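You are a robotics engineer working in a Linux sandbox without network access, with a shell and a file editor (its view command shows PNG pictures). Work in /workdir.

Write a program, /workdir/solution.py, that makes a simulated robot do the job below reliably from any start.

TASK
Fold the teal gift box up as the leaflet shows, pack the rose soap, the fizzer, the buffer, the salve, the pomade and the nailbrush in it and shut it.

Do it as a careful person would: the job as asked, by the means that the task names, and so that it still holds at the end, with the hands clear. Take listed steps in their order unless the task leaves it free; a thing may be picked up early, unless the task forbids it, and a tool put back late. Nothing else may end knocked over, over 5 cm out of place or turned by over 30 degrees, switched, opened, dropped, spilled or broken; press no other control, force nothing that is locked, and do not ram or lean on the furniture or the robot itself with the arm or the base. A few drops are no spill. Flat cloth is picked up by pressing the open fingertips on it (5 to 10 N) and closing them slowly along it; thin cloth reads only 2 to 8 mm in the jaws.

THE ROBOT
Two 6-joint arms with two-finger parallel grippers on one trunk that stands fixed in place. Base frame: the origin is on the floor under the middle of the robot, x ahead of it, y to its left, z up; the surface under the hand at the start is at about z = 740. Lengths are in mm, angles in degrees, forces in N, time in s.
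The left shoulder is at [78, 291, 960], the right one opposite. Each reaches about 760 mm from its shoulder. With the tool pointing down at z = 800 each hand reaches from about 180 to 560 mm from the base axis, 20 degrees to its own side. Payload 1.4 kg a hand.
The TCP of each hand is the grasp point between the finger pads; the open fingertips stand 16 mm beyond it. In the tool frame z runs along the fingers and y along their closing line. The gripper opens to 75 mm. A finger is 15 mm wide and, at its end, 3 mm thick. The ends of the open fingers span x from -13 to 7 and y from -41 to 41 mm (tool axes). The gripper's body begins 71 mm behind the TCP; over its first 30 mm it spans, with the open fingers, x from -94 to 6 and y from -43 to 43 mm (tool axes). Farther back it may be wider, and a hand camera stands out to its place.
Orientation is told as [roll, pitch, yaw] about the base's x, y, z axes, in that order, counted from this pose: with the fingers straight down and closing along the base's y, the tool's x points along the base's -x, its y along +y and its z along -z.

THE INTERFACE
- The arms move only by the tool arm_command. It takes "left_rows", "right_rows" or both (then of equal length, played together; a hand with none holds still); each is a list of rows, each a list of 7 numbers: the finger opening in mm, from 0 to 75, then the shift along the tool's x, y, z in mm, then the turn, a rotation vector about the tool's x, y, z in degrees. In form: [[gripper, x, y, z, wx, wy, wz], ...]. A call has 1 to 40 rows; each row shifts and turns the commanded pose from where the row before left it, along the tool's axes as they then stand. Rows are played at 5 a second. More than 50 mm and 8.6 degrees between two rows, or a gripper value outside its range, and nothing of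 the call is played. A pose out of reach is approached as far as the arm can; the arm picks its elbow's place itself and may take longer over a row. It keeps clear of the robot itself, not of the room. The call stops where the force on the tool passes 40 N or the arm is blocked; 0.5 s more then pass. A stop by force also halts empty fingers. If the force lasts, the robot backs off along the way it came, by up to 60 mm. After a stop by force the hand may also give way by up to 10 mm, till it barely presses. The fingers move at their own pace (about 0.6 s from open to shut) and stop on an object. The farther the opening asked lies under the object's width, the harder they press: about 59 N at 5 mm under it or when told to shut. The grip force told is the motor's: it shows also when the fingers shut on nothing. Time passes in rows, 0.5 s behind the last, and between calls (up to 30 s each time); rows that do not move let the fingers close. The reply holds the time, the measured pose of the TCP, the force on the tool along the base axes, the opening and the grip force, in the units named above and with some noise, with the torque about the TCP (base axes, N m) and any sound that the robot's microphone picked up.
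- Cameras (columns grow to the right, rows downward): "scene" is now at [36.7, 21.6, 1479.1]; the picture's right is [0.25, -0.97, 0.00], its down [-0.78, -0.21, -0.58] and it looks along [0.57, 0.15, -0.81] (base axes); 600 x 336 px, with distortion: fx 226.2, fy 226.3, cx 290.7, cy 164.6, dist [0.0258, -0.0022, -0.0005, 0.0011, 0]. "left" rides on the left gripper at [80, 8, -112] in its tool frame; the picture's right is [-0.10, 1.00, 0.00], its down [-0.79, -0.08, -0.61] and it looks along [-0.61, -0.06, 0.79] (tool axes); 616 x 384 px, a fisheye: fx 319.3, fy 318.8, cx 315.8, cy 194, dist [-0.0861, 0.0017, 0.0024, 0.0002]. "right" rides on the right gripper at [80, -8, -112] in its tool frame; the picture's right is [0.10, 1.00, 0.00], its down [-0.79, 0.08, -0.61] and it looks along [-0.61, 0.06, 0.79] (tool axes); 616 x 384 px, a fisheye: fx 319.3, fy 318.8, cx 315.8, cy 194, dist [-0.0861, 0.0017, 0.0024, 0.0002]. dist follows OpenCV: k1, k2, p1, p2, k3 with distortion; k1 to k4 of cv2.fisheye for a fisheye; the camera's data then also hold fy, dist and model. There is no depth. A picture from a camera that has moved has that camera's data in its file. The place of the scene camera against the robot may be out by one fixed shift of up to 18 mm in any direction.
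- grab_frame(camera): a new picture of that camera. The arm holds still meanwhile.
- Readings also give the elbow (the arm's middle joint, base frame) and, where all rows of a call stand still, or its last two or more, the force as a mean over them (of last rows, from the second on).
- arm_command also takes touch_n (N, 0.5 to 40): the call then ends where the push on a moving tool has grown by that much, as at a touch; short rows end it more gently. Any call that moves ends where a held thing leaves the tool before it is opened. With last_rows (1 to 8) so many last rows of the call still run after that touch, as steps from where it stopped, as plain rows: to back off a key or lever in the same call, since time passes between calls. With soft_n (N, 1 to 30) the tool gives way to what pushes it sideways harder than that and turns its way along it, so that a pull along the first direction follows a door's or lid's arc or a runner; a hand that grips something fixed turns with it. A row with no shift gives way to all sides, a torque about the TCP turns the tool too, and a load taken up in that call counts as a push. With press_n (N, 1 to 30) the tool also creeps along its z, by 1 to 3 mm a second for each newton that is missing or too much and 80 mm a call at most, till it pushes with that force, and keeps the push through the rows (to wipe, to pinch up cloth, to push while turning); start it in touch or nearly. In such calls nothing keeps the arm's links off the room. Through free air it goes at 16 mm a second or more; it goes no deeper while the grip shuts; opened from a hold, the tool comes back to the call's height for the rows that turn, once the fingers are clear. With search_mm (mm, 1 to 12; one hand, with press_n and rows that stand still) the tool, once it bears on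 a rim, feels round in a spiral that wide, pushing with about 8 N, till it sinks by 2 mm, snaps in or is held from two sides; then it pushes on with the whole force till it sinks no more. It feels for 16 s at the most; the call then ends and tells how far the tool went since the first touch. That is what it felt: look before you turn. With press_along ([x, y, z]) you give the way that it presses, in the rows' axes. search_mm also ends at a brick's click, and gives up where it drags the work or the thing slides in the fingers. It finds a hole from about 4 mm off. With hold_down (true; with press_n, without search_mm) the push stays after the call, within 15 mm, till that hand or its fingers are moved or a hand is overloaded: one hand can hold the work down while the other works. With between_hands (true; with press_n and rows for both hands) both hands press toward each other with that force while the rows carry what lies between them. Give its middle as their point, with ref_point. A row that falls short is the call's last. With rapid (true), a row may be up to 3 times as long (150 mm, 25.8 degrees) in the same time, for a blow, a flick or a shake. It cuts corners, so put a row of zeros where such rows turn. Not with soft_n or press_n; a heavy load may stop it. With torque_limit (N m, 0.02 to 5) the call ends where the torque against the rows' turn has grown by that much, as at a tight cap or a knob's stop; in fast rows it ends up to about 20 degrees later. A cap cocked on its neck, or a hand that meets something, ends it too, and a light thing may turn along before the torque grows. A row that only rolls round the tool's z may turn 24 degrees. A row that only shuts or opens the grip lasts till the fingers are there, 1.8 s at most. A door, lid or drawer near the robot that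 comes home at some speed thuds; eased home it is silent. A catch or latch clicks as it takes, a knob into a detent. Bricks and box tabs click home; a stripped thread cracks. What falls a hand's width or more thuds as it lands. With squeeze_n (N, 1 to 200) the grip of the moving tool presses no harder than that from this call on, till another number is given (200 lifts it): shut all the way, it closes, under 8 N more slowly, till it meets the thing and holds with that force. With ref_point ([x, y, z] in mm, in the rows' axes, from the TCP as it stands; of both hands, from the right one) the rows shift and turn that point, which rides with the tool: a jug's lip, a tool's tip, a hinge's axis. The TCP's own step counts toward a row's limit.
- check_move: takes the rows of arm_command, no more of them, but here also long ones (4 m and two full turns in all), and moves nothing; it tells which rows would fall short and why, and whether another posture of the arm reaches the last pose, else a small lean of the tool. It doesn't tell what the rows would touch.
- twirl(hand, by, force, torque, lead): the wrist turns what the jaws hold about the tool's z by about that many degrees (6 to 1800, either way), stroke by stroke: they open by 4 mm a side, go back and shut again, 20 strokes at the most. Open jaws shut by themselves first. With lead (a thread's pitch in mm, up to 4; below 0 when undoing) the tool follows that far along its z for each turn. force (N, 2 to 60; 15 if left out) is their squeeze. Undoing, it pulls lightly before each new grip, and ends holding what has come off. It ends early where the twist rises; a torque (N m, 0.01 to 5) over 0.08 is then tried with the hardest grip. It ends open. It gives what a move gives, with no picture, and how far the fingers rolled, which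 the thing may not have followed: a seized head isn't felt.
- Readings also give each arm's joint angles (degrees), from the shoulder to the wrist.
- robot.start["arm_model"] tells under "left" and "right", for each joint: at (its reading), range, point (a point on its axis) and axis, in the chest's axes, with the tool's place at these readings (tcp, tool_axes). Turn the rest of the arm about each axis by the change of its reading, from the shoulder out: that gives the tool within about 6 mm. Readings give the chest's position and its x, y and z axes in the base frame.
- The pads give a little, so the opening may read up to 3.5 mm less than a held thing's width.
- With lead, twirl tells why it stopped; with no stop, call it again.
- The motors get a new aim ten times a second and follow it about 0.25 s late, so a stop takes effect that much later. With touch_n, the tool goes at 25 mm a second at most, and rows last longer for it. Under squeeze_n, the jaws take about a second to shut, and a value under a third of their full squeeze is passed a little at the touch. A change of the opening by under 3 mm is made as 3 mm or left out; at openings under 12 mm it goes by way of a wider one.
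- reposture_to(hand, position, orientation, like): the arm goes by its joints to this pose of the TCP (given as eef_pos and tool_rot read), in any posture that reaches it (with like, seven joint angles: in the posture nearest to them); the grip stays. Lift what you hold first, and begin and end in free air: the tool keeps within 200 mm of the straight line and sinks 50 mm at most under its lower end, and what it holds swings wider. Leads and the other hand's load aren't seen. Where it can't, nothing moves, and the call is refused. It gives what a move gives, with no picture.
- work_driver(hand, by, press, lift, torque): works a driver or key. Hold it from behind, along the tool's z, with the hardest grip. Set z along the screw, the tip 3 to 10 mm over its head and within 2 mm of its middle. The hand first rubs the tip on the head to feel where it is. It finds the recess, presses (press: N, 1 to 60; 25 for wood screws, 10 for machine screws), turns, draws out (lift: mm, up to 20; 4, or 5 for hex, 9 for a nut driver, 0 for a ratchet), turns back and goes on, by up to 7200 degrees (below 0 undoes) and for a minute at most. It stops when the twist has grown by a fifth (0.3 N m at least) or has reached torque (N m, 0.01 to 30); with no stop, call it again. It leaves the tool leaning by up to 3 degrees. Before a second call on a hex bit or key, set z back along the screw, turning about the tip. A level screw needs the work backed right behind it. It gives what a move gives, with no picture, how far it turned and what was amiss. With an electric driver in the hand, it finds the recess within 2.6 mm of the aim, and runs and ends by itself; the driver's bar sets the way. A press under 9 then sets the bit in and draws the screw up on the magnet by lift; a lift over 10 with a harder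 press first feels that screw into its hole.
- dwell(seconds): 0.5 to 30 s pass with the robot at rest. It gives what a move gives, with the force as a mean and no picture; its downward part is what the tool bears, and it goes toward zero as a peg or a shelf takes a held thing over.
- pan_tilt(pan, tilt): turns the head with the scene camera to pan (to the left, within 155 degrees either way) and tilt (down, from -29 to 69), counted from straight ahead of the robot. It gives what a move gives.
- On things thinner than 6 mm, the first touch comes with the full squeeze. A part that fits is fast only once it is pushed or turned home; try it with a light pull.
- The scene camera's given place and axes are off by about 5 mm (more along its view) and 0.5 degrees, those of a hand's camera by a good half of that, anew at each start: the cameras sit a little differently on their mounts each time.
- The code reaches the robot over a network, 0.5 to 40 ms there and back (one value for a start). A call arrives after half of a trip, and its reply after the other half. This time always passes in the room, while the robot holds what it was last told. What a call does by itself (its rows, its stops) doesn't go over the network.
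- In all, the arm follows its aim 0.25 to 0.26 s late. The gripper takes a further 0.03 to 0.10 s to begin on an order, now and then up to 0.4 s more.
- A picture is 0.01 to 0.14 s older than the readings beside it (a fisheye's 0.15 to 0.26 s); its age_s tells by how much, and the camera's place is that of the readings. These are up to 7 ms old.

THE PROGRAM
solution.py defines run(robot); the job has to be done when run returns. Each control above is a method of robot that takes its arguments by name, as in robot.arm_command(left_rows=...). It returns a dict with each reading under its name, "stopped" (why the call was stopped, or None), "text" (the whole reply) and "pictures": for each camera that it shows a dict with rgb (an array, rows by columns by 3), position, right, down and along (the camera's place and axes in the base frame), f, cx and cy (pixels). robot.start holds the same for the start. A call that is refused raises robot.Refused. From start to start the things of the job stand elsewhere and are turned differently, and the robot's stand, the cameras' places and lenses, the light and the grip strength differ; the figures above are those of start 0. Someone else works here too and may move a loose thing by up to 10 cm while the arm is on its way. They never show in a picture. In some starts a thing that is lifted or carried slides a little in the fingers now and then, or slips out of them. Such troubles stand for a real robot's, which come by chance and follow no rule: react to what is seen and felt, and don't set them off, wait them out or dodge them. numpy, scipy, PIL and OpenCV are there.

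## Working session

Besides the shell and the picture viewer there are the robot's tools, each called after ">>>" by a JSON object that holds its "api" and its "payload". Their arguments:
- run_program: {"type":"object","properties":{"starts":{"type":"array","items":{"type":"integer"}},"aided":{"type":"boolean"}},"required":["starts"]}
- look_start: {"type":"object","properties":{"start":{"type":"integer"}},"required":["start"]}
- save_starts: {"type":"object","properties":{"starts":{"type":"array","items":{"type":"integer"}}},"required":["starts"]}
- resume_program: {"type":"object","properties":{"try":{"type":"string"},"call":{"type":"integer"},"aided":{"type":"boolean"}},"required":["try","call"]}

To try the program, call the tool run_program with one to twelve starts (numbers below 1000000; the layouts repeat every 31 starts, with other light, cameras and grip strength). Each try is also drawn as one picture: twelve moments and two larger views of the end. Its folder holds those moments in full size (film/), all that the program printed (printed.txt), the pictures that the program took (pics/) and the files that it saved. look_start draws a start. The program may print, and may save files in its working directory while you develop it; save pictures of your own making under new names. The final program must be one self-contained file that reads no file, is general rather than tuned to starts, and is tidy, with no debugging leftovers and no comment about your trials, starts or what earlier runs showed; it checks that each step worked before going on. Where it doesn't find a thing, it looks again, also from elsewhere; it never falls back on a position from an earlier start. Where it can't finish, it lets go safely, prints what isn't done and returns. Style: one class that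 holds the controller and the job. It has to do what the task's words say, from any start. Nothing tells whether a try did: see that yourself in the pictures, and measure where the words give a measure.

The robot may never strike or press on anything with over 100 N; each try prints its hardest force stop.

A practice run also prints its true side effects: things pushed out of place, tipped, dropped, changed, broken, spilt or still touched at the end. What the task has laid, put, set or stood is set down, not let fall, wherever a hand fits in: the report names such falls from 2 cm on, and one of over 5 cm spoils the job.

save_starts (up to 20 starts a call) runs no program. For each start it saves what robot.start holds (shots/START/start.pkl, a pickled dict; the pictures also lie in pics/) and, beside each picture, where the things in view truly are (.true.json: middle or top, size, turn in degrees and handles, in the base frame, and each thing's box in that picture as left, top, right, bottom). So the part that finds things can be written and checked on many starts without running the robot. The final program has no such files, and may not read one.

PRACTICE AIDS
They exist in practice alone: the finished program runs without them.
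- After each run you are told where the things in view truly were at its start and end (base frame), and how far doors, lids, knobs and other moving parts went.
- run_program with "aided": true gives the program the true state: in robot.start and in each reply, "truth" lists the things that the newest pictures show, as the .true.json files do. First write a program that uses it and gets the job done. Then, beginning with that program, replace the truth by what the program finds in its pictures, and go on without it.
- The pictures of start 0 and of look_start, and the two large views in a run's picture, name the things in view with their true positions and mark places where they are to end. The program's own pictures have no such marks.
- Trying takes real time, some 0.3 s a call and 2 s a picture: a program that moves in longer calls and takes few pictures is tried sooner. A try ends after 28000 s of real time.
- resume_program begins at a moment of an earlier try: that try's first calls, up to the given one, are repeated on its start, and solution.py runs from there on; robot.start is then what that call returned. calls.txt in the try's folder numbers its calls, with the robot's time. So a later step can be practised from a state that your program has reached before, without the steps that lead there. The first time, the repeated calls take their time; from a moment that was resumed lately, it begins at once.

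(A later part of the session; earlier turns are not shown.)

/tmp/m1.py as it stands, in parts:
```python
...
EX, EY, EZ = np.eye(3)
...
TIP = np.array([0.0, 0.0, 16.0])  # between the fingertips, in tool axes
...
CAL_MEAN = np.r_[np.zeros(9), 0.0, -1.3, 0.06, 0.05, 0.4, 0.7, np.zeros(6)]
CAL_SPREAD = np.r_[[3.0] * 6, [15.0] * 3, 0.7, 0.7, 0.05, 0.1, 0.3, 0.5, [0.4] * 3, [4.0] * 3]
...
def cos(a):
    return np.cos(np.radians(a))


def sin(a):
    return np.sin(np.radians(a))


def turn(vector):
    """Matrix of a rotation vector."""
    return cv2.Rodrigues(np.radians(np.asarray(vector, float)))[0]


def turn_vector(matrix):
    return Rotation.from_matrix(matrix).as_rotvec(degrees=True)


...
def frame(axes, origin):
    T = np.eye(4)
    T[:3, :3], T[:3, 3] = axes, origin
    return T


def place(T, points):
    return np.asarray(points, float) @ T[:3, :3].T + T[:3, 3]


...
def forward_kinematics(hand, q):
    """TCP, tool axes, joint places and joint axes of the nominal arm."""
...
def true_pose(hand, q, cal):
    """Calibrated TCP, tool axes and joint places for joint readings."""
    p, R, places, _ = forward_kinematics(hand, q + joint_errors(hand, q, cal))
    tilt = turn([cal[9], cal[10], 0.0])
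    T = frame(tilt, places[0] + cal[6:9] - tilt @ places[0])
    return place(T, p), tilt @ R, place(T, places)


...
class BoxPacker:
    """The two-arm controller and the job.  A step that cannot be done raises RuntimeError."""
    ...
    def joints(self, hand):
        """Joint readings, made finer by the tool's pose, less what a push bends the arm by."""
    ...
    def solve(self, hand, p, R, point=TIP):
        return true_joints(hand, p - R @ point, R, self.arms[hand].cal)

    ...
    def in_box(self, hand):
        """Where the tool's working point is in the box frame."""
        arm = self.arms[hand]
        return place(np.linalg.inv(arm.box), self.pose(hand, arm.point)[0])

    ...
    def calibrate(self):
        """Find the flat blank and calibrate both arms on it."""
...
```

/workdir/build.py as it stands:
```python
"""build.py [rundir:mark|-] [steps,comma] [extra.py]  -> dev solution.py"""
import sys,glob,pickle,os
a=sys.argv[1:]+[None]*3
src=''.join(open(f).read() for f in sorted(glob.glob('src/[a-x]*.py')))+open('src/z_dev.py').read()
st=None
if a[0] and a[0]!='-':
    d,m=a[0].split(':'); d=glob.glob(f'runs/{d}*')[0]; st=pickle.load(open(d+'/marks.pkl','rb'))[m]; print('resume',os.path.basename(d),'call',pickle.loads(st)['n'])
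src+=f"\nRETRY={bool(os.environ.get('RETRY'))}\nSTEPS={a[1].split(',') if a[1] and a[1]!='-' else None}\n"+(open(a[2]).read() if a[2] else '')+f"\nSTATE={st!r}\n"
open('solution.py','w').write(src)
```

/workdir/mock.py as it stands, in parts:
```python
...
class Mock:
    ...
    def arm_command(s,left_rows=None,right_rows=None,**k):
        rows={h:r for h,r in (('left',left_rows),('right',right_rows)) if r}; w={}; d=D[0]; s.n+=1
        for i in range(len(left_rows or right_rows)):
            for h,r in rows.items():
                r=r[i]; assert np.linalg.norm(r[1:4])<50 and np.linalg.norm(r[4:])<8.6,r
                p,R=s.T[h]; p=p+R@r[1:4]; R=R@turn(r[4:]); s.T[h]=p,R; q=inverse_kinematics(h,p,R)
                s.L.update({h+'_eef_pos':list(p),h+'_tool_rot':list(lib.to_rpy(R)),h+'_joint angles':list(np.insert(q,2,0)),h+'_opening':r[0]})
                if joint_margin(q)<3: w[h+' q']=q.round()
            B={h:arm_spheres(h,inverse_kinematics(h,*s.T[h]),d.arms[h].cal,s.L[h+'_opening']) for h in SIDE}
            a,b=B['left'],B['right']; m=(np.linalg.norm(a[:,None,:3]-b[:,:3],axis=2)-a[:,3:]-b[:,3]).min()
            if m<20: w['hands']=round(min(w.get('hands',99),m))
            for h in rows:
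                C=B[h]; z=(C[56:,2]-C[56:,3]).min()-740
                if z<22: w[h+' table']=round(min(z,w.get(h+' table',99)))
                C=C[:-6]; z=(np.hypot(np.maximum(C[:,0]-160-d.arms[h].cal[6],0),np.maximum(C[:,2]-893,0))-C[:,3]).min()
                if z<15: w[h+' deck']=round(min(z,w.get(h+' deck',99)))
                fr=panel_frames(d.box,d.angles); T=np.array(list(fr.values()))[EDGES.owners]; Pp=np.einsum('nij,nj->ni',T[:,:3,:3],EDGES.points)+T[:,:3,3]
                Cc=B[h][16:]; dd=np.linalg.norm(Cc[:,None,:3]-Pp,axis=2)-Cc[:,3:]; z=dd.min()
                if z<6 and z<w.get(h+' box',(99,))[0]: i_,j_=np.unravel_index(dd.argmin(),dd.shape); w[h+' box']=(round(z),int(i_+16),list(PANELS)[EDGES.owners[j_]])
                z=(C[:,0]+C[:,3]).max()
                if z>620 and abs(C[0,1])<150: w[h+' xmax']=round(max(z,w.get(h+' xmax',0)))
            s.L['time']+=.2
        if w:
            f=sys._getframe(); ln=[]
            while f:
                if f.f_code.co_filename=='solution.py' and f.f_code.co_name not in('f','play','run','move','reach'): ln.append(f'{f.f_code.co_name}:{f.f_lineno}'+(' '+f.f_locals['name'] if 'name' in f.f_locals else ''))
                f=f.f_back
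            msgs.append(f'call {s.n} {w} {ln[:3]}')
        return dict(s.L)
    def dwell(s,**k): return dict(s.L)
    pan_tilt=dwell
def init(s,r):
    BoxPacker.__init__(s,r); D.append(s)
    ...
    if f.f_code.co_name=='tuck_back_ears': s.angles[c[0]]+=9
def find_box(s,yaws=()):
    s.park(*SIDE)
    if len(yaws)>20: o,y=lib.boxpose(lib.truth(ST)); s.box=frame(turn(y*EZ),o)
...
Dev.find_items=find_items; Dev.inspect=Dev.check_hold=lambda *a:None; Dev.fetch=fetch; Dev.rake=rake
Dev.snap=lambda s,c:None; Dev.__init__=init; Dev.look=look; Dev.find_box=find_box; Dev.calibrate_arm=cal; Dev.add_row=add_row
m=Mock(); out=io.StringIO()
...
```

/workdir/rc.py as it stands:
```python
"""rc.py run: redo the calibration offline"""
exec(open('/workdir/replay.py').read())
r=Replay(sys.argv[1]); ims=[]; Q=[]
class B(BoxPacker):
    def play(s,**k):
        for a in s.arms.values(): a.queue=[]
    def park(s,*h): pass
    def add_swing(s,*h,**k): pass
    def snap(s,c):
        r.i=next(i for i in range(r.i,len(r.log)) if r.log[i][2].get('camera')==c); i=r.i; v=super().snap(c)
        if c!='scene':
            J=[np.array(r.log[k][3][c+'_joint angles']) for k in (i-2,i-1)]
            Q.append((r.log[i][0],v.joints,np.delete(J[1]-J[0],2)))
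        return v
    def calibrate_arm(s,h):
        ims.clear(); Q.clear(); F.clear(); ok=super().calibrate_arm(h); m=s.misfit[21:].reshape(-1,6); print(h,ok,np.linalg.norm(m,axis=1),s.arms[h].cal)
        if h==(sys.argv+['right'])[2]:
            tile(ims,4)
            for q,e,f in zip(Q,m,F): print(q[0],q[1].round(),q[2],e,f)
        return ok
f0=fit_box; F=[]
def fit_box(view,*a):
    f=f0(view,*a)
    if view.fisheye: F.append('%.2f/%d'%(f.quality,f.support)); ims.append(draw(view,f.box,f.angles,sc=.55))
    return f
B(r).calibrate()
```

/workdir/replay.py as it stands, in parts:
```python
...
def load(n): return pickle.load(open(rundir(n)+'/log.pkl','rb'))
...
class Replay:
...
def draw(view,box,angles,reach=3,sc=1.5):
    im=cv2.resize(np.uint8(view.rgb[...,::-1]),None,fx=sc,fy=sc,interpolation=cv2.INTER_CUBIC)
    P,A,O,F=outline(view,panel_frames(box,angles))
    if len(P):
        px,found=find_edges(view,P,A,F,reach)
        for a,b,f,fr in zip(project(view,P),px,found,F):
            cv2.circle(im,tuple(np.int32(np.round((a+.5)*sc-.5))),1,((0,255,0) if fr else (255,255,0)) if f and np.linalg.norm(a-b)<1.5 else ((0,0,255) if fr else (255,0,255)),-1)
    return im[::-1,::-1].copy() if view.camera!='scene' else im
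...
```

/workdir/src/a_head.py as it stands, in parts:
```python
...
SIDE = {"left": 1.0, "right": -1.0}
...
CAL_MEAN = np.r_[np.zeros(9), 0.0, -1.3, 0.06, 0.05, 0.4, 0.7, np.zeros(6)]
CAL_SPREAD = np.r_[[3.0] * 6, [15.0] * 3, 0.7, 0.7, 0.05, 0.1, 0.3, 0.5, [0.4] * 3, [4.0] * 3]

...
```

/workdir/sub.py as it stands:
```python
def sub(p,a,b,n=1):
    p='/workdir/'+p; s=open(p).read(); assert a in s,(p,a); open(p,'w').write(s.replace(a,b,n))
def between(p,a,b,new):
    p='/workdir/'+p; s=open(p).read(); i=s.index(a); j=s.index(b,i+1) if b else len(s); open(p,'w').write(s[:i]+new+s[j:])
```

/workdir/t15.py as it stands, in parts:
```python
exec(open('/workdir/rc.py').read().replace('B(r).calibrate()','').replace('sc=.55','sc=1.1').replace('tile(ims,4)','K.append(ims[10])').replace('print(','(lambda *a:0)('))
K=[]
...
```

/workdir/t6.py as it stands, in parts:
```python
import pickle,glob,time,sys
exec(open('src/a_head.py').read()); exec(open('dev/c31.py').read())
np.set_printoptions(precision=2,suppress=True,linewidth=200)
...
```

View /workdir/v/a.png

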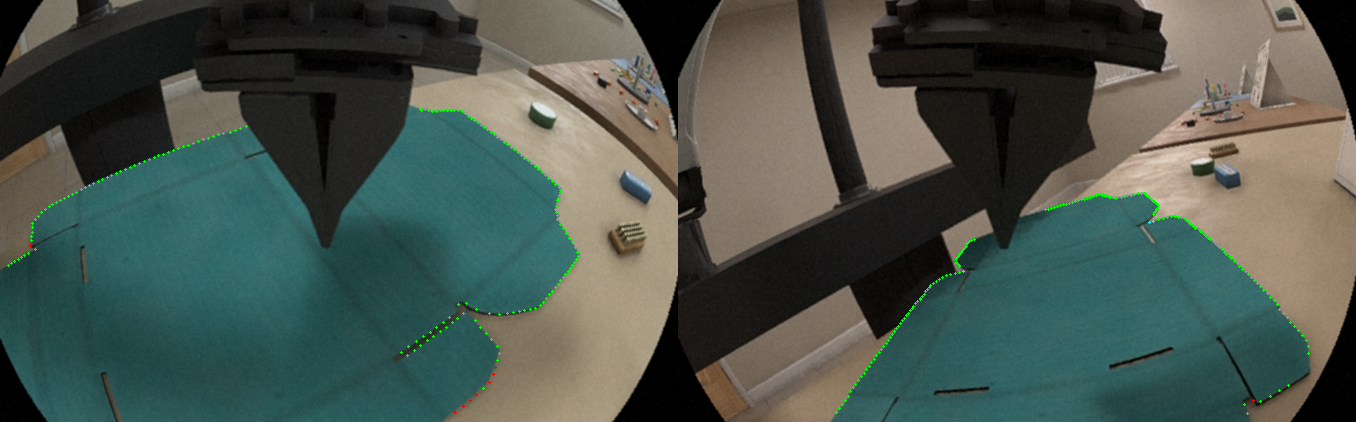

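```bash
cd /workdir && cat > t16.py <<'E'
exec(open('/workdir/rc.py').read().replace('B(r).calibrate()','').replace('; ims.append(draw(view,f.box,f.angles,sc=.55))','; S.append((view,a,f))').replace('if h==(sys.argv+[\'right\'])[2]:','if D.append((n,h,s.box,s.arms[h].cal,[(SimpleNamespace(**{k:x for k,x in vars(v).items() if k not in ("rgb","teal")}),a[2],f) for v,a,f in S if f.quality>.65])) or S.clear():').replace('print(','(lambda *a:0)('))
D=[];S=[]
for n in [p.split('/')[-1] for p in sorted(glob.glob('runs/07[12]_*'))]:
    r=Replay(n); B(r).calibrate()
pickle.dump(D,open('sight.pkl','wb'))
E
python3 t16.py 072_start31
cat > t17.py <<'E'
exec(open('/workdir/replay.py').read())
D=pickle.load(open('sight.pkl','rb')); spread=np.r_[25,25,15,4,4,4.]
def torques(hand,q):
    _,R,places,axes=forward_kinematics(hand,q)
    middles=np.vstack([(places[1:4]+places[2:5])/2,places[4]+R@[10.,0,62.]]); w=np.array([1.3,.9,.45,1.15])*9.81e-3; T=np.zeros(6)
    for j in range(1,6):
        l=w[min(j-1,3):]@(middles[min(j-1,3):]-places[j]); T[j]=l[0]*axes[j,1]-l[1]*axes[j,0]
    return T
def resid(e,cal,extra=lambda h,q:0):
    n,h,box0,_,S=e; out=[]
    for v,tip,f in S:
        p,R,_=true_pose(h,v.joints+extra(h,v.joints),cal); C=frame(R,p)@v.mount@frame(turn(cal[15:18]),cal[18:21])
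        X=frame(v.axes,v.eye)@np.linalg.inv(C)@box0@np.linalg.inv(f.box)
        out.append(np.r_[place(X,tip)-tip,turn_vector(X[:3,:3])])
    return np.array(out)
if __name__=='__main__':
    rows=[]
    for e in D:
        for (v,tip,f),x in zip(e[4],resid(e,e[3])):
            ax=forward_kinematics(e[1],v.joints)[3]; out=np.cross(ax[1],EZ)
            rows.append([torques(e[1],v.joints)[3],torques(e[1],v.joints)[4],v.joints[1:4].sum(),v.joints[2],-x[:3]@out,-x[:3]@ax[1],-x[2],-x[3:]@ax[1]])
    rows=np.array(rows); np.set_printoptions(precision=2)
    for k in (0,1,3):
        o=rows[np.argsort(rows[:,k])]; print('by',k)
        for c in np.split(o,[4,8,14,22,35,60,100,140,180,215]): print(c[:,k].mean().round(2),c[:,4:].mean(0),c[:,4:].std(0))
    print(rows[np.argsort(-np.linalg.norm(rows[:,4:7],axis=1))[:8]])
E
python3 t17.py
```

```text
by 0
-0.63 [ 0.84  0.09 -0.01  0.03] [2.71 1.05 0.18 0.18]
-0.54 [-1.01  0.72 -1.38 -0.13] [0.7  1.21 1.05 0.09]
-0.46 [ 0.3  -0.04  0.08  0.1 ] [0.98 0.89 0.19 0.08]
-0.36 [ 0.51  0.28 -0.21  0.21] [0.5  1.18 0.46 0.08]
-0.26 [-0.28 -0.21  0.46  0.14] [0.51 0.86 0.46 0.14]
-0.16 [ 0.23  0.06 -0.31 -0.03] [0.89 1.01 0.96 0.29]
0.02 [0.46 0.15 0.06 0.01] [0.95 1.38 0.72 0.17]
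0.22 [ 0.07 -0.23 -0.07 -0.07] [0.92 1.01 0.45 0.22]
0.43 [ 0.1   0.27 -0.01  0.01] [0.72 1.15 0.72 0.19]
0.74 [-0.05 -0.09 -0.23 -0.02] [0.76 0.9  0.58 0.16]
0.98 [-0.37 -0.08 -0.53 -0.1 ] [1.16 1.31 1.08 0.38]
by 1
-0.52 [ 0.35  0.77 -1.4  -0.2 ] [0.61 1.07 1.51 0.47]
-0.46 [ 0.69 -1.18 -0.07  0.2 ] [0.6  1.17 0.25 0.09]
-0.41 [0.13 0.25 0.01 0.07] [0.29 0.3  0.38 0.12]
-0.37 [-0.21  0.2  -0.12 -0.  ] [0.56 0.53 0.38 0.09]
-0.34 [ 0.21 -0.06  0.17  0.06] [0.7  0.46 0.35 0.12]
-0.26 [-0.08  0.02  0.18  0.01] [0.85 0.89 0.59 0.16]
-0.13 [-0.03 -0.19 -0.19 -0.03] [1.26 1.49 1.13 0.3 ]
0.04 [ 0.14  0.19 -0.16  0.02] [0.63 1.25 0.49 0.18]
0.2 [ 0.21 -0.06 -0.13 -0.01] [0.95 1.05 0.63 0.21]
0.29 [-0.05  0.21 -0.18 -0.07] [1.38 1.04 0.72 0.24]
0.39 [ 0.28  0.03 -0.18 -0.01] [0.65 1.08 0.72 0.24]
by 3
24.25 [ 1.15 -0.14 -0.26  0.11] [0.64 1.09 0.76 0.16]
27.2 [ 0.41  0.39 -1.28 -0.23] [0.71 1.47 1.66 0.44]
32.22 [0.51 0.77 0.37 0.09] [1.32 2.31 1.28 0.07]
37.76 [ 0.6  -1.2  -0.08  0.11] [1.12 1.16 0.37 0.17]
44.02 [ 0.28 -0.02  0.02  0.1 ] [0.57 0.75 0.58 0.16]
57.28 [0.63 0.03 0.07 0.16] [0.78 1.32 0.61 0.12]
75.09 [ 0.12  0.29 -0.13  0.02] [1.4  1.17 1.09 0.28]
92.94 [-0.    0.18  0.01 -0.05] [0.83 0.95 0.52 0.18]
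112.91 [-0.27 -0.09 -0.31 -0.14] [0.76 0.99 0.64 0.2 ]
128.83 [ 0.02 -0.02 -0.12  0.  ] [0.63 1.03 0.5  0.19]
141.02 [-0.26 -0.2  -0.25 -0.08] [0.84 0.78 0.57 0.24]
[[  0.    -0.03 179.95  31.35  -1.75   5.78   3.08   0.04]
 [ -0.64   0.26 204.08  79.64   5.52  -1.52  -0.21   0.34]
 [  0.94  -0.17 145.13  83.2   -3.07  -1.93  -3.31  -1.04]
 [  0.94  -0.16 145.03  83.06  -3.16  -1.52  -3.38  -1.07]
 [ -0.07  -0.06 180.85  34.85   2.97  -2.26  -0.35   0.1 ]
 [  0.34  -0.03 165.26 108.27  -1.36  -3.24  -1.05  -0.58]
 [  0.29   0.24 168.24  48.98   2.14  -2.93   0.15   0.29]
 [ -0.2   -0.52 184.85  29.15  -0.21   1.8   -3.01  -0.69]]
```

```bash
cd /workdir && cat > t18.py <<'E'
__name__='x'; exec(open('/workdir/t17.py').read()); np.set_printoptions(precision=1)
def W(f): return np.linalg.cholesky(np.linalg.inv(np.linalg.inv(f.information[:6,:6]+np.diag(spread**-2))+np.diag([.4]*3+[.08]*3)**2)).T
def fit(e,prior,fn,sp=CAL_SPREAD):
    Ws=np.array([W(f) for _,_,f in e[4]]); prior=np.array(prior,float)
    def res(x): return np.r_[(x[:21]-CAL_MEAN)/sp,x[21:]/prior,np.einsum('nij,nj->ni',Ws,resid(e,x[:21],lambda h,q:fn(x[21:],h,q))).ravel()]
    s=least_squares(res,np.r_[e[3],0*prior],max_nfev=6); return 2*s.cost,s.x
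M={'none':([],lambda x,h,q:0),
'play':([.5]*2,lambda x,h,q:np.r_[0,0,0,x,0]*np.tanh(torques(h,q)/.05)),
'gain':([1.]*6,lambda x,h,q:x*(q-[30,30,90,40,90,0])/100),
'sin2':([.5]*12,lambda x,h,q:x[:6]*sin(2*q)+x[6:]*cos(2*q))}
for e in D[::1]:
    if not any(k in e[0] for k in ('30','31','13','t23','t5')): continue
    print(e[0],e[1][0],end=' ')
    for k,(p,fn) in M.items():
        c,x=fit(e,p,fn); print('|',k,int(c),x[[3,6,7,8]],x[21:] if k in('play','gain') else '',end='')
    print()
E
time python3 t18.py
```

```text
071_start23 l | none 102 [ 1.1  9.6  7.1 -2.6] | play 102 [ 1.1  9.6  7.  -2.9] [0. 0.]| gain 75 [ 1.2  8.6  7.7 -3.8] [-0.6 -0.3 -0.3 -0.5  0.2 -0. ]| sin2 69 [ 1.3  9.   8.3 -4.4] 
071_start23 r | none 117 [-0.7  6.5  9.7  1.3] | play 88 [-0.4  6.4 10.1  0.5] [0.2 0.2]| gain 95 [-0.5  5.9  9.6  0.2] [-0.7 -0.6  0.  -0.1  0.2  0. ]| sin2 78 [-0.3  5.9  9.2 -0.7] 
071_start30 l | none 94 [ -1.5  -1.2 -10.2   1.5] | play 94 [ -1.6  -1.  -10.1   1.9] [ 0.1 -0. ]| gain 89 [ -1.3  -1.7 -10.    0.4] [-0.3 -0.1  0.3  0.2  0.4  0. ]| sin2 70 [ -1.3  -1.3 -10.2  -0.4] 
071_start30 r | none 277 [  6.7  36.6 -12.9  -3.6] | play 251 [  6.8  36.7 -13.3  -3.4] [-0.1  0.4]| gain 233 [  5.9  36.3 -13.   -1.9] [-0.7 -1.1 -1.4 -0.1 -0.3  0. ]| sin2 190 [  6.3  35.9 -13.   -2.2] 
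071_start5 l | none 117 [-0.9 -7.7 -0.4 -0.6] | play 109 [-0.9 -8.1 -0.4 -0.5] [ 0.1 -0. ]| gain 90 [-0.7 -9.   0.5 -1.4] [-1.  -0.1  0.4  0.4 -0.3  0. ]| sin2 68 [ -0.9 -10.    0.8  -0.7] 
071_start5 r | none 137 [ -2.1 -15.3  -0.8  -1.5] | play 127 [ -2.1 -15.5  -0.8  -1.3] [0.  0.2]| gain 111 [ -2.5 -15.1  -0.5  -1. ] [-0.3 -0.  -0.6  0.   0.5  0. ]| sin2 100 [ -2.4 -14.9  -1.4  -1.8] 
072_start13 l | none 150 [ 2.7 12.3 11.  -1.3] | play 146 [ 2.7 12.4 11.  -1.7] [ 0.1 -0.1]| gain 126 [ 2.7 11.6 11.8 -2. ] [-0.6 -0.2 -0.1 -0.1  0.  -0. ]| sin2 109 [ 2.8 11.7 11.8 -3. ] 
072_start13 r | none 95 [-2.1 -9.7 10.6  1.1] | play 89 [-2.1 -9.6 10.3  1.2] [ 0.1 -0. ]| gain 66 [ -2.  -10.8   9.6   1. ] [-0.6 -0.1  0.4  0.4 -0.2 -0.1]| sin2 48 [ -1.7 -10.1   9.5  -1.9] 
072_start31 l | none 101 [-3.5 -7.6 -7.4  3.2] | play 101 [-3.5 -7.6 -7.4  3.3] [-0. -0.]| gain 76 [-3.7 -8.7 -6.8  3.8] [-0.4 -0.8 -0.3  0.1 -0.3 -0.1]| sin2 71 [-3.4 -8.2 -6.3  1.6] 
072_start31 r | none 381 [ -3.7 -12.5  -6.9   2.4] | play 373 [ -3.6 -12.4  -7.3   2.1] [ 0.1 -0.1]| gain 307 [ -3.2 -13.2  -7.5  -0.4] [-1.4  0.6 -0.5 -1.3  0.  -0.1]| sin2 248 [ -3.9 -13.2  -8.4   1.3] 
real	0m33.021s
user	0m33.069s
sys	0m0.082s
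```

```bash
cd /workdir && cat runs/071_start30/printed.txt | head -12; cat > t19.py <<'E'
__name__='x'; exec(open('/workdir/t17.py').read()); np.set_printoptions(precision=1)
for nm,b in (('071_start30',[-1,-10,0]),('072_start31',[1.5,-7,0])):
  e=[e for e in D if e[0]==nm and e[1]=='right'][0]
  cal=CAL_MEAN.copy(); cal[6:9]=b
  for (v,tip,f),x in zip(e[4],resid(e,cal)):
    p,R,pl,ax=forward_kinematics('right',v.joints); J=np.c_[np.radians(np.cross(ax,p+R@TIP-pl)),ax].T
    print(v.joints.round(),-x,np.linalg.solve(J,-x),torques('right',v.joints)[1:5])
  s=Replay(nm).start; print(s['chest position'],s['chest axes'])
E
python3 t19.py
```

```text
== exp from call 0 t=0
 found 11 [335.9 -84.9 740. ] yaw29.1 box=328,-76,y29,t0
 cal left True 11 1.10 [-0.   0.3  0.1 -1.6 -0.1 -1.6  1.7 -8.4  1.9  0.1 -1.1  0.1  0.   0.6  0.5 -0.1 -0.1 -0.2  2.9 -0.4 -2.3]
 found 55 [335.9 -84.8 740. ] yaw29.1 
 cal right True 12 3.32 [  0.7  -0.6   0.8   6.9   0.3   0.8  38.7 -11.2  -5.2   1.   -0.5   0.1   0.    0.2   0.9   0.1  -0.1  -0.1  -0.8  -1.4  -1.1]
 found 99 [335.9 -84.8 740. ] yaw29.2 
FAILED 121 RuntimeError('the right hand cannot reach') [('exp', 1436), ('add_swing', 631)]
last {'box': array([328., -76.,  29.,   0.])}
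[38. 44. 75. 76. 59. 58.] [-9.3 16.9 -9.3  4.3 -6.5 -0.3] [  2.7  -6.6  10.8 -13.8  -0.1   3.5] [10.1  4.4 -0.5  0.4]
[ 45.  25. 110.  40.  76. 113.] [-8.5 21.9  5.6  4.5 -6.2  0.2] [  4.   -4.5   6.4 -10.3   1.5   3.8] [8.  4.6 0.2 0.3]
[ 52.  18. 119.  46. 123. 106.] [-10.1  22.4   4.2   4.8  -5.    0.2] [ 4.6 -3.2  3.7 -4.4  0.7  5.3] [ 6.7  4.2 -0.1 -0.3]
[ 11.   4. 145.  22.  68.  60.] [-1.7  3.6  7.   0.9 -8.2  0. ] [ 1.4 -8.3  7.1 -7.6  0.8  1.4] [4.3 3.8 0.2 0.4]
[ 40.  52.  66.  75. 103.  58.] [-4.8 17.2 -8.5  4.2 -5.9  0.2] [  2.3  -6.3  11.3 -11.7   0.1   2.2] [10.9  4.5 -0.5 -0.1]
[ 26.  25. 108.  32.  97.  30.] [ 0.   9.2  7.4  3.3 -7.3  0.4] [  1.4  -6.5   8.8 -10.3   0.4   0.8] [ 8.2  4.8  0.3 -0. ]
[ 58.  32.  99.  41.  71. -31.] [-17.5  31.   -2.4   5.6  -4.6  -0. ] [  5.   -3.2   5.7 -11.4   1.7   5.1] [9.  4.6 0.1 0.2]
[ 33.  -1. 145.  19.  65. -41.] [-4.9 20.3  9.   3.2 -7.1 -0.1] [ 5.9 -7.2  6.  -9.   2.9  5.9] [4.1 4.3 0.4 0.2]
[ 59.  50.  71.  75. 117. -44.] [-22.2  20.4 -10.6   5.4  -3.3  -0.3] [ 3.8 -3.2  6.2 -7.3 -1.   4.5] [10.6  4.3 -0.5 -0.4]
[  37.   -5.  145.   21.   99. -100.] [-9.4 17.8 15.6  3.2 -6.4 -0.1] [ 6.  -6.3  4.6 -4.6  3.2  5.5] [ 3.9  4.6  0.6 -0.2]
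[  18.   45.   80.   79.   57. -107.] [-0.4  8.1 -5.9  2.1 -7.5 -0.5] [  1.1  -7.6  11.9 -13.1  -0.4   1.9] [ 9.9  4.1 -0.6  0.3]
[  -0.    9.  126.   39.   59. -112.] [-2.  -0.8 14.1 -0.6 -8.1 -0.2] [ 0.2 -8.5  7.9 -7.7  0.6  0.3] [5.8 4.6 0.2 0.3]
[-0.1, -0.1, 960.1] [[1.0, -0.0002, 0.0], [0.0002, 1.0, 0.0], [0.0, 0.0, 1.0]]
[31. 56. 57. 80. 54. 78.] [ 5.9 -3.3 -2.6 -1.3  1.4  2.5] [ -0.4   5.9 -10.2   8.2   1.   -3.5] [11.4  4.7 -0.3  0.5]
[ 46.  10. 136.   7.  92. 113.] [ 10.7  -8.6 -10.   -3.4   1.2   1.9] [-2.6  3.1 -3.4  3.4 -0.7 -4.7] [5.9 4.6 0.8 0.1]
[ 58.  25.  94.  58. 103. 113.] [ 11.3 -14.4  -2.1  -3.4   1.4   2.5] [-2.5  1.9 -2.7  3.3  0.4 -5.1] [ 8.5  5.   0.1 -0.1]
[22. 35. 97. 43. 70. 98.] [ 3.1 -7.6 -6.6 -1.3  1.2  2.4] [-1.   2.8 -3.6  3.6  0.5 -3.7] [9.3 4.6 0.2 0.3]
[ 55.  42.  72.  68. 112.  23.] [12.8 -9.9  2.7 -3.7  1.8  2.6] [-1.5  3.1 -5.   4.3  0.8 -4.5] [10.3  4.8 -0.2 -0.2]
[ 24.  18. 120.  32.  60.  19.] [ 9.6 -3.1 -4.  -1.8  1.1  1.9] [-0.6  3.9 -5.   4.4  0.7 -3. ] [6.9 4.4 0.2 0.4]
[ 53.  17. 121.  28. 117.  -1.] [12.5 -7.  -0.3 -4.1  1.4  2.2] [-1.8  2.8 -3.3  2.6  0.4 -4.6] [ 6.9  4.4  0.3 -0.3]
[ 45.  56.  60.  60.  61. -17.] [ 9.8 -2.3 -0.5 -2.1  0.5  2.1] [-0.5  5.1 -9.7  7.9  1.  -3. ] [11.7  5.  -0.   0.3]
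[ 48.  18. 130.  -5.  92. -74.] [ 6.3 -1.4 -8.2 -3.8 -0.1  1.5] [-0.2  2.7 -2.7  2.7  1.1 -2.9] [ 7.2  4.6  1.  -0.1]
[ 55.  38.  88.  51. 110. -80.] [ 6.4 -5.3 -1.8 -3.6  0.9  2.6] [-0.7  1.8 -2.1  2.6  1.1 -3.5] [ 9.8  4.8  0.1 -0.3]
[ 51.  70.  31.  79.  83. -92.] [-2.5 -3.   3.5 -2.7  0.6  3.2] [ 0.5  4.6 -9.9  8.   1.3 -2.8] [12.7  5.1  0.  -0. ]
[  26.   30.   91.   54.   69. -107.] [ 0.3 -1.7 -2.8 -1.7  1.1  2.1] [ 0.1  2.  -2.9  3.3  0.9 -2.3] [9.1 5.  0.2 0.1]
[-0.1, -0.2, 959.8] [[1.0, -0.0002, 0.0], [0.0002, 1.0, 0.0], [0.0, 0.0, 1.0]]
```

```bash
cd /workdir && cat > t20.py <<'E'
exec(open('/workdir/t18.py').read().split('M={')[0])
def wide(*ix,k=10):
    s=CAL_SPREAD.copy(); s[list(ix)]*=k; return s
for nm,h in (('071_start30','right'),('072_start31','right'),('072_start13','left')):
    e=[e for e in D if e[0]==nm and e[1]==h][0]
    for k,sp in dict(base=wide(3,6,7,8),tilt=wide(3,6,7,8,9,10),sag=wide(3,6,7,8,11,12,13,14),cam=wide(3,6,7,8,15,16,17,18,19,20),all=CAL_SPREAD*10).items():
        c,x=fit(e,[],lambda x,h,q:0,sp); print(k,int(c),x)
    print(resid(e,x).T)
E
python3 t20.py
```

```text
base 266 [  0.8  -0.4   0.9   6.8   0.4   0.8  36.6 -12.9  -3.9   1.2  -0.5   0.1   0.    0.1   1.    0.1  -0.1  -0.1  -0.8  -2.   -0.3]
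tilt 262 [  0.8  -0.4   0.8   6.8   0.5   0.8  36.6 -13.   -3.9   1.2  -0.5   0.1   0.    0.1   1.    0.1  -0.1  -0.1  -0.8  -2.   -0.3]
sag 264 [  0.8  -0.2   0.8   6.7   0.4   0.8  36.6 -13.   -3.4   1.2  -0.5   0.1   0.1  -0.    1.    0.1  -0.1  -0.1  -0.8  -2.   -0.3]
cam 265 [  0.8  -0.4   0.8   6.8   0.4   0.2  36.6 -13.   -3.9   1.2  -0.5   0.1   0.    0.1   1.    0.1  -0.5   0.4   0.6  -2.   -0.3]
all 259 [  0.8  -0.2   0.8   6.7   0.4   0.5  36.6 -13.   -3.3   1.2  -0.5   0.1   0.1  -0.    1.    0.1  -0.3   0.1  -0.2  -2.   -0.3]
[[-0.2  1.4 -0.4  1.4 -2.2 -0.2  3.   0.3  0.8 -0.3 -4.3  1.4]
 [-0.3 -1.2  2.7  0.3  0.7  3.7 -1.5 -0.8  1.5  1.  -0.1 -0.8]
 [ 0.3  0.6 -0.6 -0.1 -0.3  1.4  1.2  0.9 -0.1  0.7  0.2  0.9]
 [ 0.2 -0.1 -0.5 -0.1 -0.  -1.  -0.1  0.1 -0.1 -0.1 -0.1 -0. ]
 [-0.   0.3  0.1 -0.  -0.1  0.2  0.5  0.4 -0.4  0.4 -0.5 -0.2]
 [-0.1 -0.  -0.2  0.1 -0.3 -0.3  0.2  0.2  0.   0.2  0.1  0.1]]
base 379 [ -0.4  -0.2   0.4  -3.7  -0.9   2.3 -12.5  -6.9   2.5  -0.1  -1.3   0.1   0.1   0.4   0.8  -0.2   0.    0.1  -0.7  -2.6  -5.8]
tilt 379 [ -0.4  -0.2   0.4  -3.7  -0.9   2.3 -12.5  -6.9   2.5  -0.1  -1.3   0.1   0.1   0.4   0.8  -0.2   0.    0.1  -0.7  -2.6  -5.8]
sag 378 [ -0.4  -0.3   0.3  -3.7  -0.9   2.3 -12.4  -6.9   2.4  -0.1  -1.3   0.1   0.1   0.4   0.8  -0.2   0.    0.1  -0.7  -2.6  -5.8]
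cam 375 [ -0.4  -0.2   0.4  -3.7  -0.9   0.2 -12.5  -6.9   2.4  -0.1  -1.3   0.1   0.1   0.4   0.8  -0.2  -1.3   1.8   4.   -2.4  -5.7]
all 374 [ -0.4  -0.3   0.3  -3.7  -0.9   0.6 -12.4  -6.8   2.3  -0.1  -1.3   0.1   0.1   0.4   0.8  -0.2  -1.    1.5   3.2  -2.4  -5.8]
[[-0.9 -0.2 -1.4  1.1 -0.8 -0.2  0.1 -2.6  1.  -0.4  3.8 -0.5]
 [-3.4 -1.9 -1.3  0.9  1.   0.3  1.1 -0.3  1.3  0.8 -2.3  1.6]
 [-0.  -1.3 -0.6 -0.3  0.2 -0.4 -0.3  1.4  0.2  0.1 -2.4  0.7]
 [ 0.3  0.   0.1 -0.3  0.1 -0.2 -0.1  0.1  0.1 -0.   0.3 -0.2]
 [-0.3 -0.3 -0.3  0.4 -0.3  0.1 -0.1 -0.1  0.3  0.1  0.   0. ]
 [-0.   0.2  0.1  0.1 -0.2  0.4 -0.1  0.3  0.  -0.1 -0.6  0.3]]
base 148 [-0.1  0.4 -0.4  2.7 -0.2  2.8 12.3 11.1 -1.3 -0.3 -1.1  0.   0.1  0.7  1.  -0.1  0.2  0.1  1.2 -0.2 -2.1]
tilt 148 [-0.1  0.4 -0.4  2.7 -0.2  2.8 12.3 11.  -1.3 -0.3 -1.1  0.   0.1  0.7  1.  -0.1  0.2  0.1  1.2 -0.2 -2.1]
sag 147 [-0.1  0.5 -0.5  2.6 -0.2  2.8 12.3 11.1 -1.  -0.4 -1.1  0.   0.1  0.7  1.1 -0.1  0.2  0.1  1.2 -0.3 -2. ]
cam 148 [-0.1  0.4 -0.4  2.7 -0.2  1.7 12.4 11.1 -1.3 -0.3 -1.1  0.   0.1  0.7  1.  -0.1  0.8 -0.8 -1.1 -0.1 -2.1]
all 145 [-0.1  0.5 -0.5  2.6 -0.2  4.5 12.3 11.1 -1.  -0.4 -1.1  0.   0.1  0.7  1.1 -0.1 -0.9  1.5  5.1 -0.3 -2.1]
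[[-0.6  1.8 -0.1 -1.3 -0.9  0.2 -0.8  0.3  0.5 -0.2  1.1  0.7]
 [-1.  -1.3 -0.6  1.6  3.   1.6 -1.2  0.2  0.7  0.2  0.8 -1.4]
 [-0.5  2.3 -0.2 -0.2 -0.5  0.6  0.1 -0.3 -0.7 -0.1  0.3  1.7]
 [ 0.2  0.4 -0.  -0.1 -0.4 -0.2  0.1  0.1 -0.2  0.1 -0.  -0.2]
 [-0.3  0.5 -0.2 -0.1 -0.1 -0.   0.1  0.1  0.   0.  -0.1  0.7]
 [ 0.3 -0.1 -0.2  0.4  0.3  0.1 -0.3 -0.2 -0.1 -0.1  0.2 -0.2]]
```

```bash
cd /workdir; python3 - <<'E'
from sub import *
sub('src/a_head.py','''CAL_SPREAD = np.r_[[3.0] * 6, [15.0] * 3, 0.7,''','''CAL_SPREAD = np.r_[[3.5] * 6, 25, 15, 15, 0.7,''')
sub('mock.py',"    def dwell(s,**k): return dict(s.L)","""    def dwell(s,**k):
        n=sys._getframe(3).f_code.co_name
        return {**s.L,**({D[0].front_hand+'_opening':9} if n=='roll_in' else {'text':'time click'})}""")
sub('mock.py',"if z<6 and z<w","if z<2 and z<w")
sub('mock.py',"def find_box(s,yaws=()):\n    s.park(*SIDE)","def find_box(s,yaws=()):\n    s.park(*SIDE)")
sub('mock.py',"msgs.append(f'call {s.n} {w} {ln[:3]}')","ln=[x for x in ln if not x.startswith(('touch','go_ab','hover','grip'))]; key=(tuple(w),ln[0].split(':')[0])\n            if key!=getattr(s,'key',0): msgs.append(f'c{s.n} {w} {ln[:2]}'.replace('array','').replace(\"'\",''))\n            s.key=key")
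E
echo "QUIET=True" > e0.py; python3 build.py - - e0.py; for s in 0 9; do N=30 python3 mock.py $s; done
```

```text
# buf l [538 491] > [480 400] p14  r20/20# nai l [549 362] > [490 480] p8  r20/20# ros r [ 613 -288] > [ 530 -270] p20  r20/20== fold_side_walls from call 90 t=199
FAILED 297 RuntimeError('the inner wall does not go down') [('roll_in', 1326)]
c107 {right box: (-2, 16, far wall)} [pry:1165, pinch:1151]
c110 {right q: ([ 29.,  39., 116.,   0., 103., 115.])} [pry:1168, pinch:1151]
c113 {right q: ([ 26.,  38.,  94.,  38.,  95., 115.])} [pinch:1157, fold:1199 far wall]
c116 {right box: (-5, 26, far wall)} [bend_over:1181, pinch:1151]
c118 {right q: ([ 26.,  45.,  97.,  33.,  93., 116.])} [bend_over:1181, pinch:1151]
c129 {right box: (0, 32, far wall)} [bend_over:1181, pinch:1151]
c130 {right box: (-3, 32, far wall), right q: ([ 25.,  47.,  92.,  39.,  91., 115.])} [bend_over:1181, pinch:1151]
c131 {right q: ([ 26.,  43.,  98.,  32.,  93., 116.]), right box: (-3, 30, far wall)} [bend_over:1181, pinch:1151]
c133 {right q: ([ 27.,  36., 115.,  11.,  94., 115.])} [bend_over:1181, pinch:1151]
c160 {right box: (0, 20, near wall)} [pry:1165, pinch:1151]
c169 {right box: (-1, 24, near wall)} [bend_over:1181, pinch:1151]
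c247 {right box: (-2, 17, inner wall)} [pry:1165, pinch:1151]
c254 {right box: (1, 16, near front ear)} [pinch:1147, fold:1199 inner wall]
c256 {right box: (-3, 27, inner wall)} [bend_over:1181, pinch:1151]
c272 {right box: (1, 33, inner wall)} [raise_front_wall:1299]
calls 288 time 645 warnings 15
# nai l [405 222] > [520 350] p8  r20/20# buf l [524 260] > [430 380] p8  r20/20# fiz r [ 592 -390] > [ 440 -440] p20  r20/20# RAKE pom# RAKE pom# pom l [662 170] > [510 420] p38  r20/20== fold_side_walls from call 122 t=252
FAILED 335 RuntimeError('the inner wall does not go down') [('roll_in', 1326)]
c92 {left table: 22} [rake:1672, set_aside:1699]
c121 {left xmax: 622} [slide_blank:1069, fold_side_walls:1212 far wall]
c138 {right box: (-2, 20, far wall)} [pry:1165, pinch:1151]
c140 {right q: ([ 26.,  49.,  89.,  30.,  96., 116.])} [pry:1168, pinch:1151]
c144 {right q: ([ 25.,  48.,  73.,  55.,  91., 115.])} [pinch:1157, fold:1199 far wall]
c147 {right box: (-5, 26, far wall)} [bend_over:1181, pinch:1151]
c151 {right q: ([ 27.,  40., 107.,  15.,  99., 116.])} [bend_over:1181, pinch:1151]
c157 {right q: ([ 27.,  35., 106.,  17., 100., 115.])} [pinch:1157, fold:1199 far wall]
c160 {right box: (0, 32, far wall)} [bend_over:1181, pinch:1151]
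c163 {right box: (0, 26, far wall), right q: ([ 26.,  43., 100.,  26.,  96., 115.])} [bend_over:1181, pinch:1151]
c164 {right q: ([ 28.,  39., 109.,  15.,  99., 116.])} [bend_over:1181, pinch:1151]
c170 {right q: ([ 26.,  37.,  97.,  31.,  96., 115.])} [pinch:1157, fold:1199 far wall]
c198 {right box: (-4, 20, near wall)} [pry:1165, pinch:1151]
c206 {right box: (-1, 22, near wall)} [bend_over:1181, pinch:1151]
c283 {right box: (-2, 17, inner wall)} [pry:1165, pinch:1151]
c292 {right box: (-3, 27, inner wall)} [bend_over:1181, pinch:1151]
c308 {right box: (1, 33, inner wall)} [raise_front_wall:1299]
calls 324 time 708 warnings 17
```

```bash
cd /workdir && python3 - <<'E'
from sub import *
sub('mock.py',"if key!=getattr(s,'key',0):","if key!=getattr(s,'key',0) and not (key[1] in('pry','pinch','bend_over') and all(k.endswith(('box',' q')) for k in w)):")
sub('mock.py',"Dev.snap=lambda","Dev.in_box=lambda s,h:BoxPacker.in_box(s,h)*(sys._getframe(1).f_code.co_name!='roll_in')\nDev.snap=lambda")
E
for s in 0 9; do N=30 python3 mock.py $s & done; wait;  for s in 5 6; do N=30 python3 mock.py $s & done; wait
```

```text
# nai l [405 222] > [520 350] p8  r20/20# buf l [524 260] > [430 380] p8  r20/20# fiz r [ 592 -390] > [ 440 -440] p20  r20/20# RAKE pom# RAKE pom# pom l [662 170] > [510 420] p38  r20/20== fold_side_walls from call 122 t=252
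FAILED 360 RuntimeError('the far wing is out of reach') [('fold_wings', 1219), ('fold', 1193), ('plan_pinch', 1133)]
c92 {left table: 22} [rake:1672, set_aside:1699]
c121 {left xmax: 622} [slide_blank:1069, fold_side_walls:1212 far wall]
c308 {right box: (1, 33, inner wall)} [raise_front_wall:1299]
c322 {hands: 11} [lock_tabs:1343]
c342 {right box: (-7, 26, far front ear), left box: (-5, 27, far back ear)} [slide_blank:1084, fold_wings:1217]
c343 {left box: (-3, 38, far wall)} [slide_blank:1087, fold_wings:1217]
c345 {left box: (-1, 32, far back ear)} [lift:841, slide_blank:1089]
calls 346 time 771 warnings 7
# buf l [538 491] > [480 400] p14  r20/20# nai l [549 362] > [490 480] p8  r20/20# ros r [ 613 -288] > [ 530 -270] p20  r20/20== fold_side_walls from call 90 t=199
# buf l [480 400] > [430  28] p2  r20/4# pom l [365 473] > [375  33] p2  r20/4# nai l [490 480] > [320  27] p2  r16/4# fiz r [ 375 -283] > [429 -35] p2  r20/4# ros r [ 530 -270] > [375 -29] p2  r14/4# sal r [ 450 -396] > [321 -35] p2  r20/4== bring_lid_over from call 580 t=1088
c272 {right box: (1, 33, inner wall)} [raise_front_wall:1299]
c286 {hands: 11} [lock_tabs:1343]
c306 {right box: (-7, 31, far front ear), left box: (-6, 30, far back ear)} [slide_blank:1084, fold_wings:1217]
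c324 {left table: 19} [pry:1168, pinch:1151]
c325 {left table: 21} [pinch:1157, fold:1199 far wing]
c406 {left table: 21} [pry:1168, pinch:1151]
c411 {right box: (-2, 29, rim)} [take_tray:1372, raise_back_wall:1405]
c413 {right box: (-3, 25, rim)} [tuck_back_ears:1385, raise_back_wall:1406]
c418 {left box: (-1, 16, near back ear)} [tuck_back_ears:1394 near back ear, raise_back_wall:1406]
c420 {right box: (-3, 25, rim)} [tuck_back_ears:1400 near back ear, raise_back_wall:1406]
c422 {right box: (-2, 16, front wall)} [raise_back_wall:1409]
c434 {right box: (-2, 29, rim)} [leave_tray:1378, raise_back_wall:1428]
c439 {right box: (-2, 29, rim)} [take_tray:1372, pack:1735]
c441 {right box: (-2, 31, front wall)} [leave_tray:1378, pack:1736]
c552 {right box: (-2, 29, rim)} [take_tray:1372, pack:1742]
c554 {right box: (-2, 31, front wall)} [leave_tray:1378, pack:1743]
c563 {left box: (-14, 50, flap)} [bring_lid_over:1457]
c572 {right box: (2, 17, flap)} [tuck_flap:1495]
c579 {right box: (-7, 32, lid)} [lift:841, tuck_flap:1507]
calls 579 time 1133 warnings 19
# ros r [ 574 -257] > [ 530 -280] p14 X r15/20# nai l [607 370] > [530 350] p20  r20/20# fiz r [ 617 -390] > [ 460 -270] p26  r20/20# RAKE buf# buf l [653 396] > [510 430] p38  r20/20== fold_side_walls from call 115 t=241
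FAILED 353 RuntimeError('the far wing is out of reach') [('fold_wings', 1219), ('fold', 1193), ('plan_pinch', 1133)]
c113 {right xmax: 620} [slide_blank:1069, fold_side_walls:1212 far wall]
c123 {right q: ([ 25.,  50.,  69.,  61.,  89., 115.])} [fold:1196 far wall, fold_side_walls:1213 far wall]
c301 {right box: (1, 33, inner wall)} [raise_front_wall:1299]
c315 {hands: 11} [lock_tabs:1343]
c335 {right box: (-7, 26, far front ear), left box: (-5, 27, far back ear)} [slide_blank:1084, fold_wings:1217]
c336 {left box: (-3, 38, far wall)} [slide_blank:1087, fold_wings:1217]
c338 {left box: (-1, 32, far back ear)} [lift:841, slide_blank:1089]
calls 339 time 760 warnings 7
# pom l [256  18] > [410 280] p-22  r17/20# sal r [ 323 -353] > [ 510 -430] p8  r10/20# buf l [429 189] > [330 290] p2  r20/20# ros r [ 587 -453] > [ 430 -440] p32  r20/20== fold_side_walls from call 108 t=222
# buf l [330 290] > [430  28] p2  r20/4# pom l [410 280] > [375  33] p2  r20/4# nai l [502 289] > [320  27] p2  r20/4# fiz r [ 392 -531] > [429 -35] p2  r20/4# ros r [ 430 -440] > [375 -29] p2  r20/4# sal r [ 510 -430] > [321 -35] p2  r20/4== bring_lid_over from call 598 t=1109
c289 {left box: (1, 32, inner wall)} [raise_front_wall:1299]
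c303 {hands: 11} [lock_tabs:1343]
c323 {left box: (-7, 30, far front ear), right box: (-6, 31, far back ear)} [slide_blank:1084, fold_wings:1217]
c341 {right table: 19} [pry:1168, pinch:1151]
c342 {right table: 21} [pinch:1157, fold:1199 far wing]
c423 {right table: 21} [pry:1168, pinch:1151]
c428 {left box: (-2, 28, rim)} [take_tray:1372, raise_back_wall:1405]
c430 {left box: (-3, 24, rim)} [tuck_back_ears:1385, raise_back_wall:1406]
c435 {right box: (-1, 17, near back ear)} [tuck_back_ears:1394 near back ear, raise_back_wall:1406]
c437 {left box: (-3, 24, rim)} [tuck_back_ears:1400 near back ear, raise_back_wall:1406]
c439 {left box: (-2, 17, front wall)} [raise_back_wall:1409]
c451 {left box: (-2, 28, rim)} [leave_tray:1378, raise_back_wall:1428]
c456 {left box: (-2, 28, rim)} [take_tray:1372, pack:1735]
c458 {left box: (-2, 30, front wall)} [leave_tray:1378, pack:1736]
c569 {left box: (-2, 28, rim)} [take_tray:1372, pack:1742]
c571 {left box: (-2, 30, front wall)} [leave_tray:1378, pack:1743]
c580 {right box: (-14, 48, flap)} [bring_lid_over:1457]
c589 {left box: (2, 16, flap)} [tuck_flap:1495]
c596 {left box: (-7, 33, lid)} [lift:841, tuck_flap:1507]
calls 596 time 1154 warnings 19
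```

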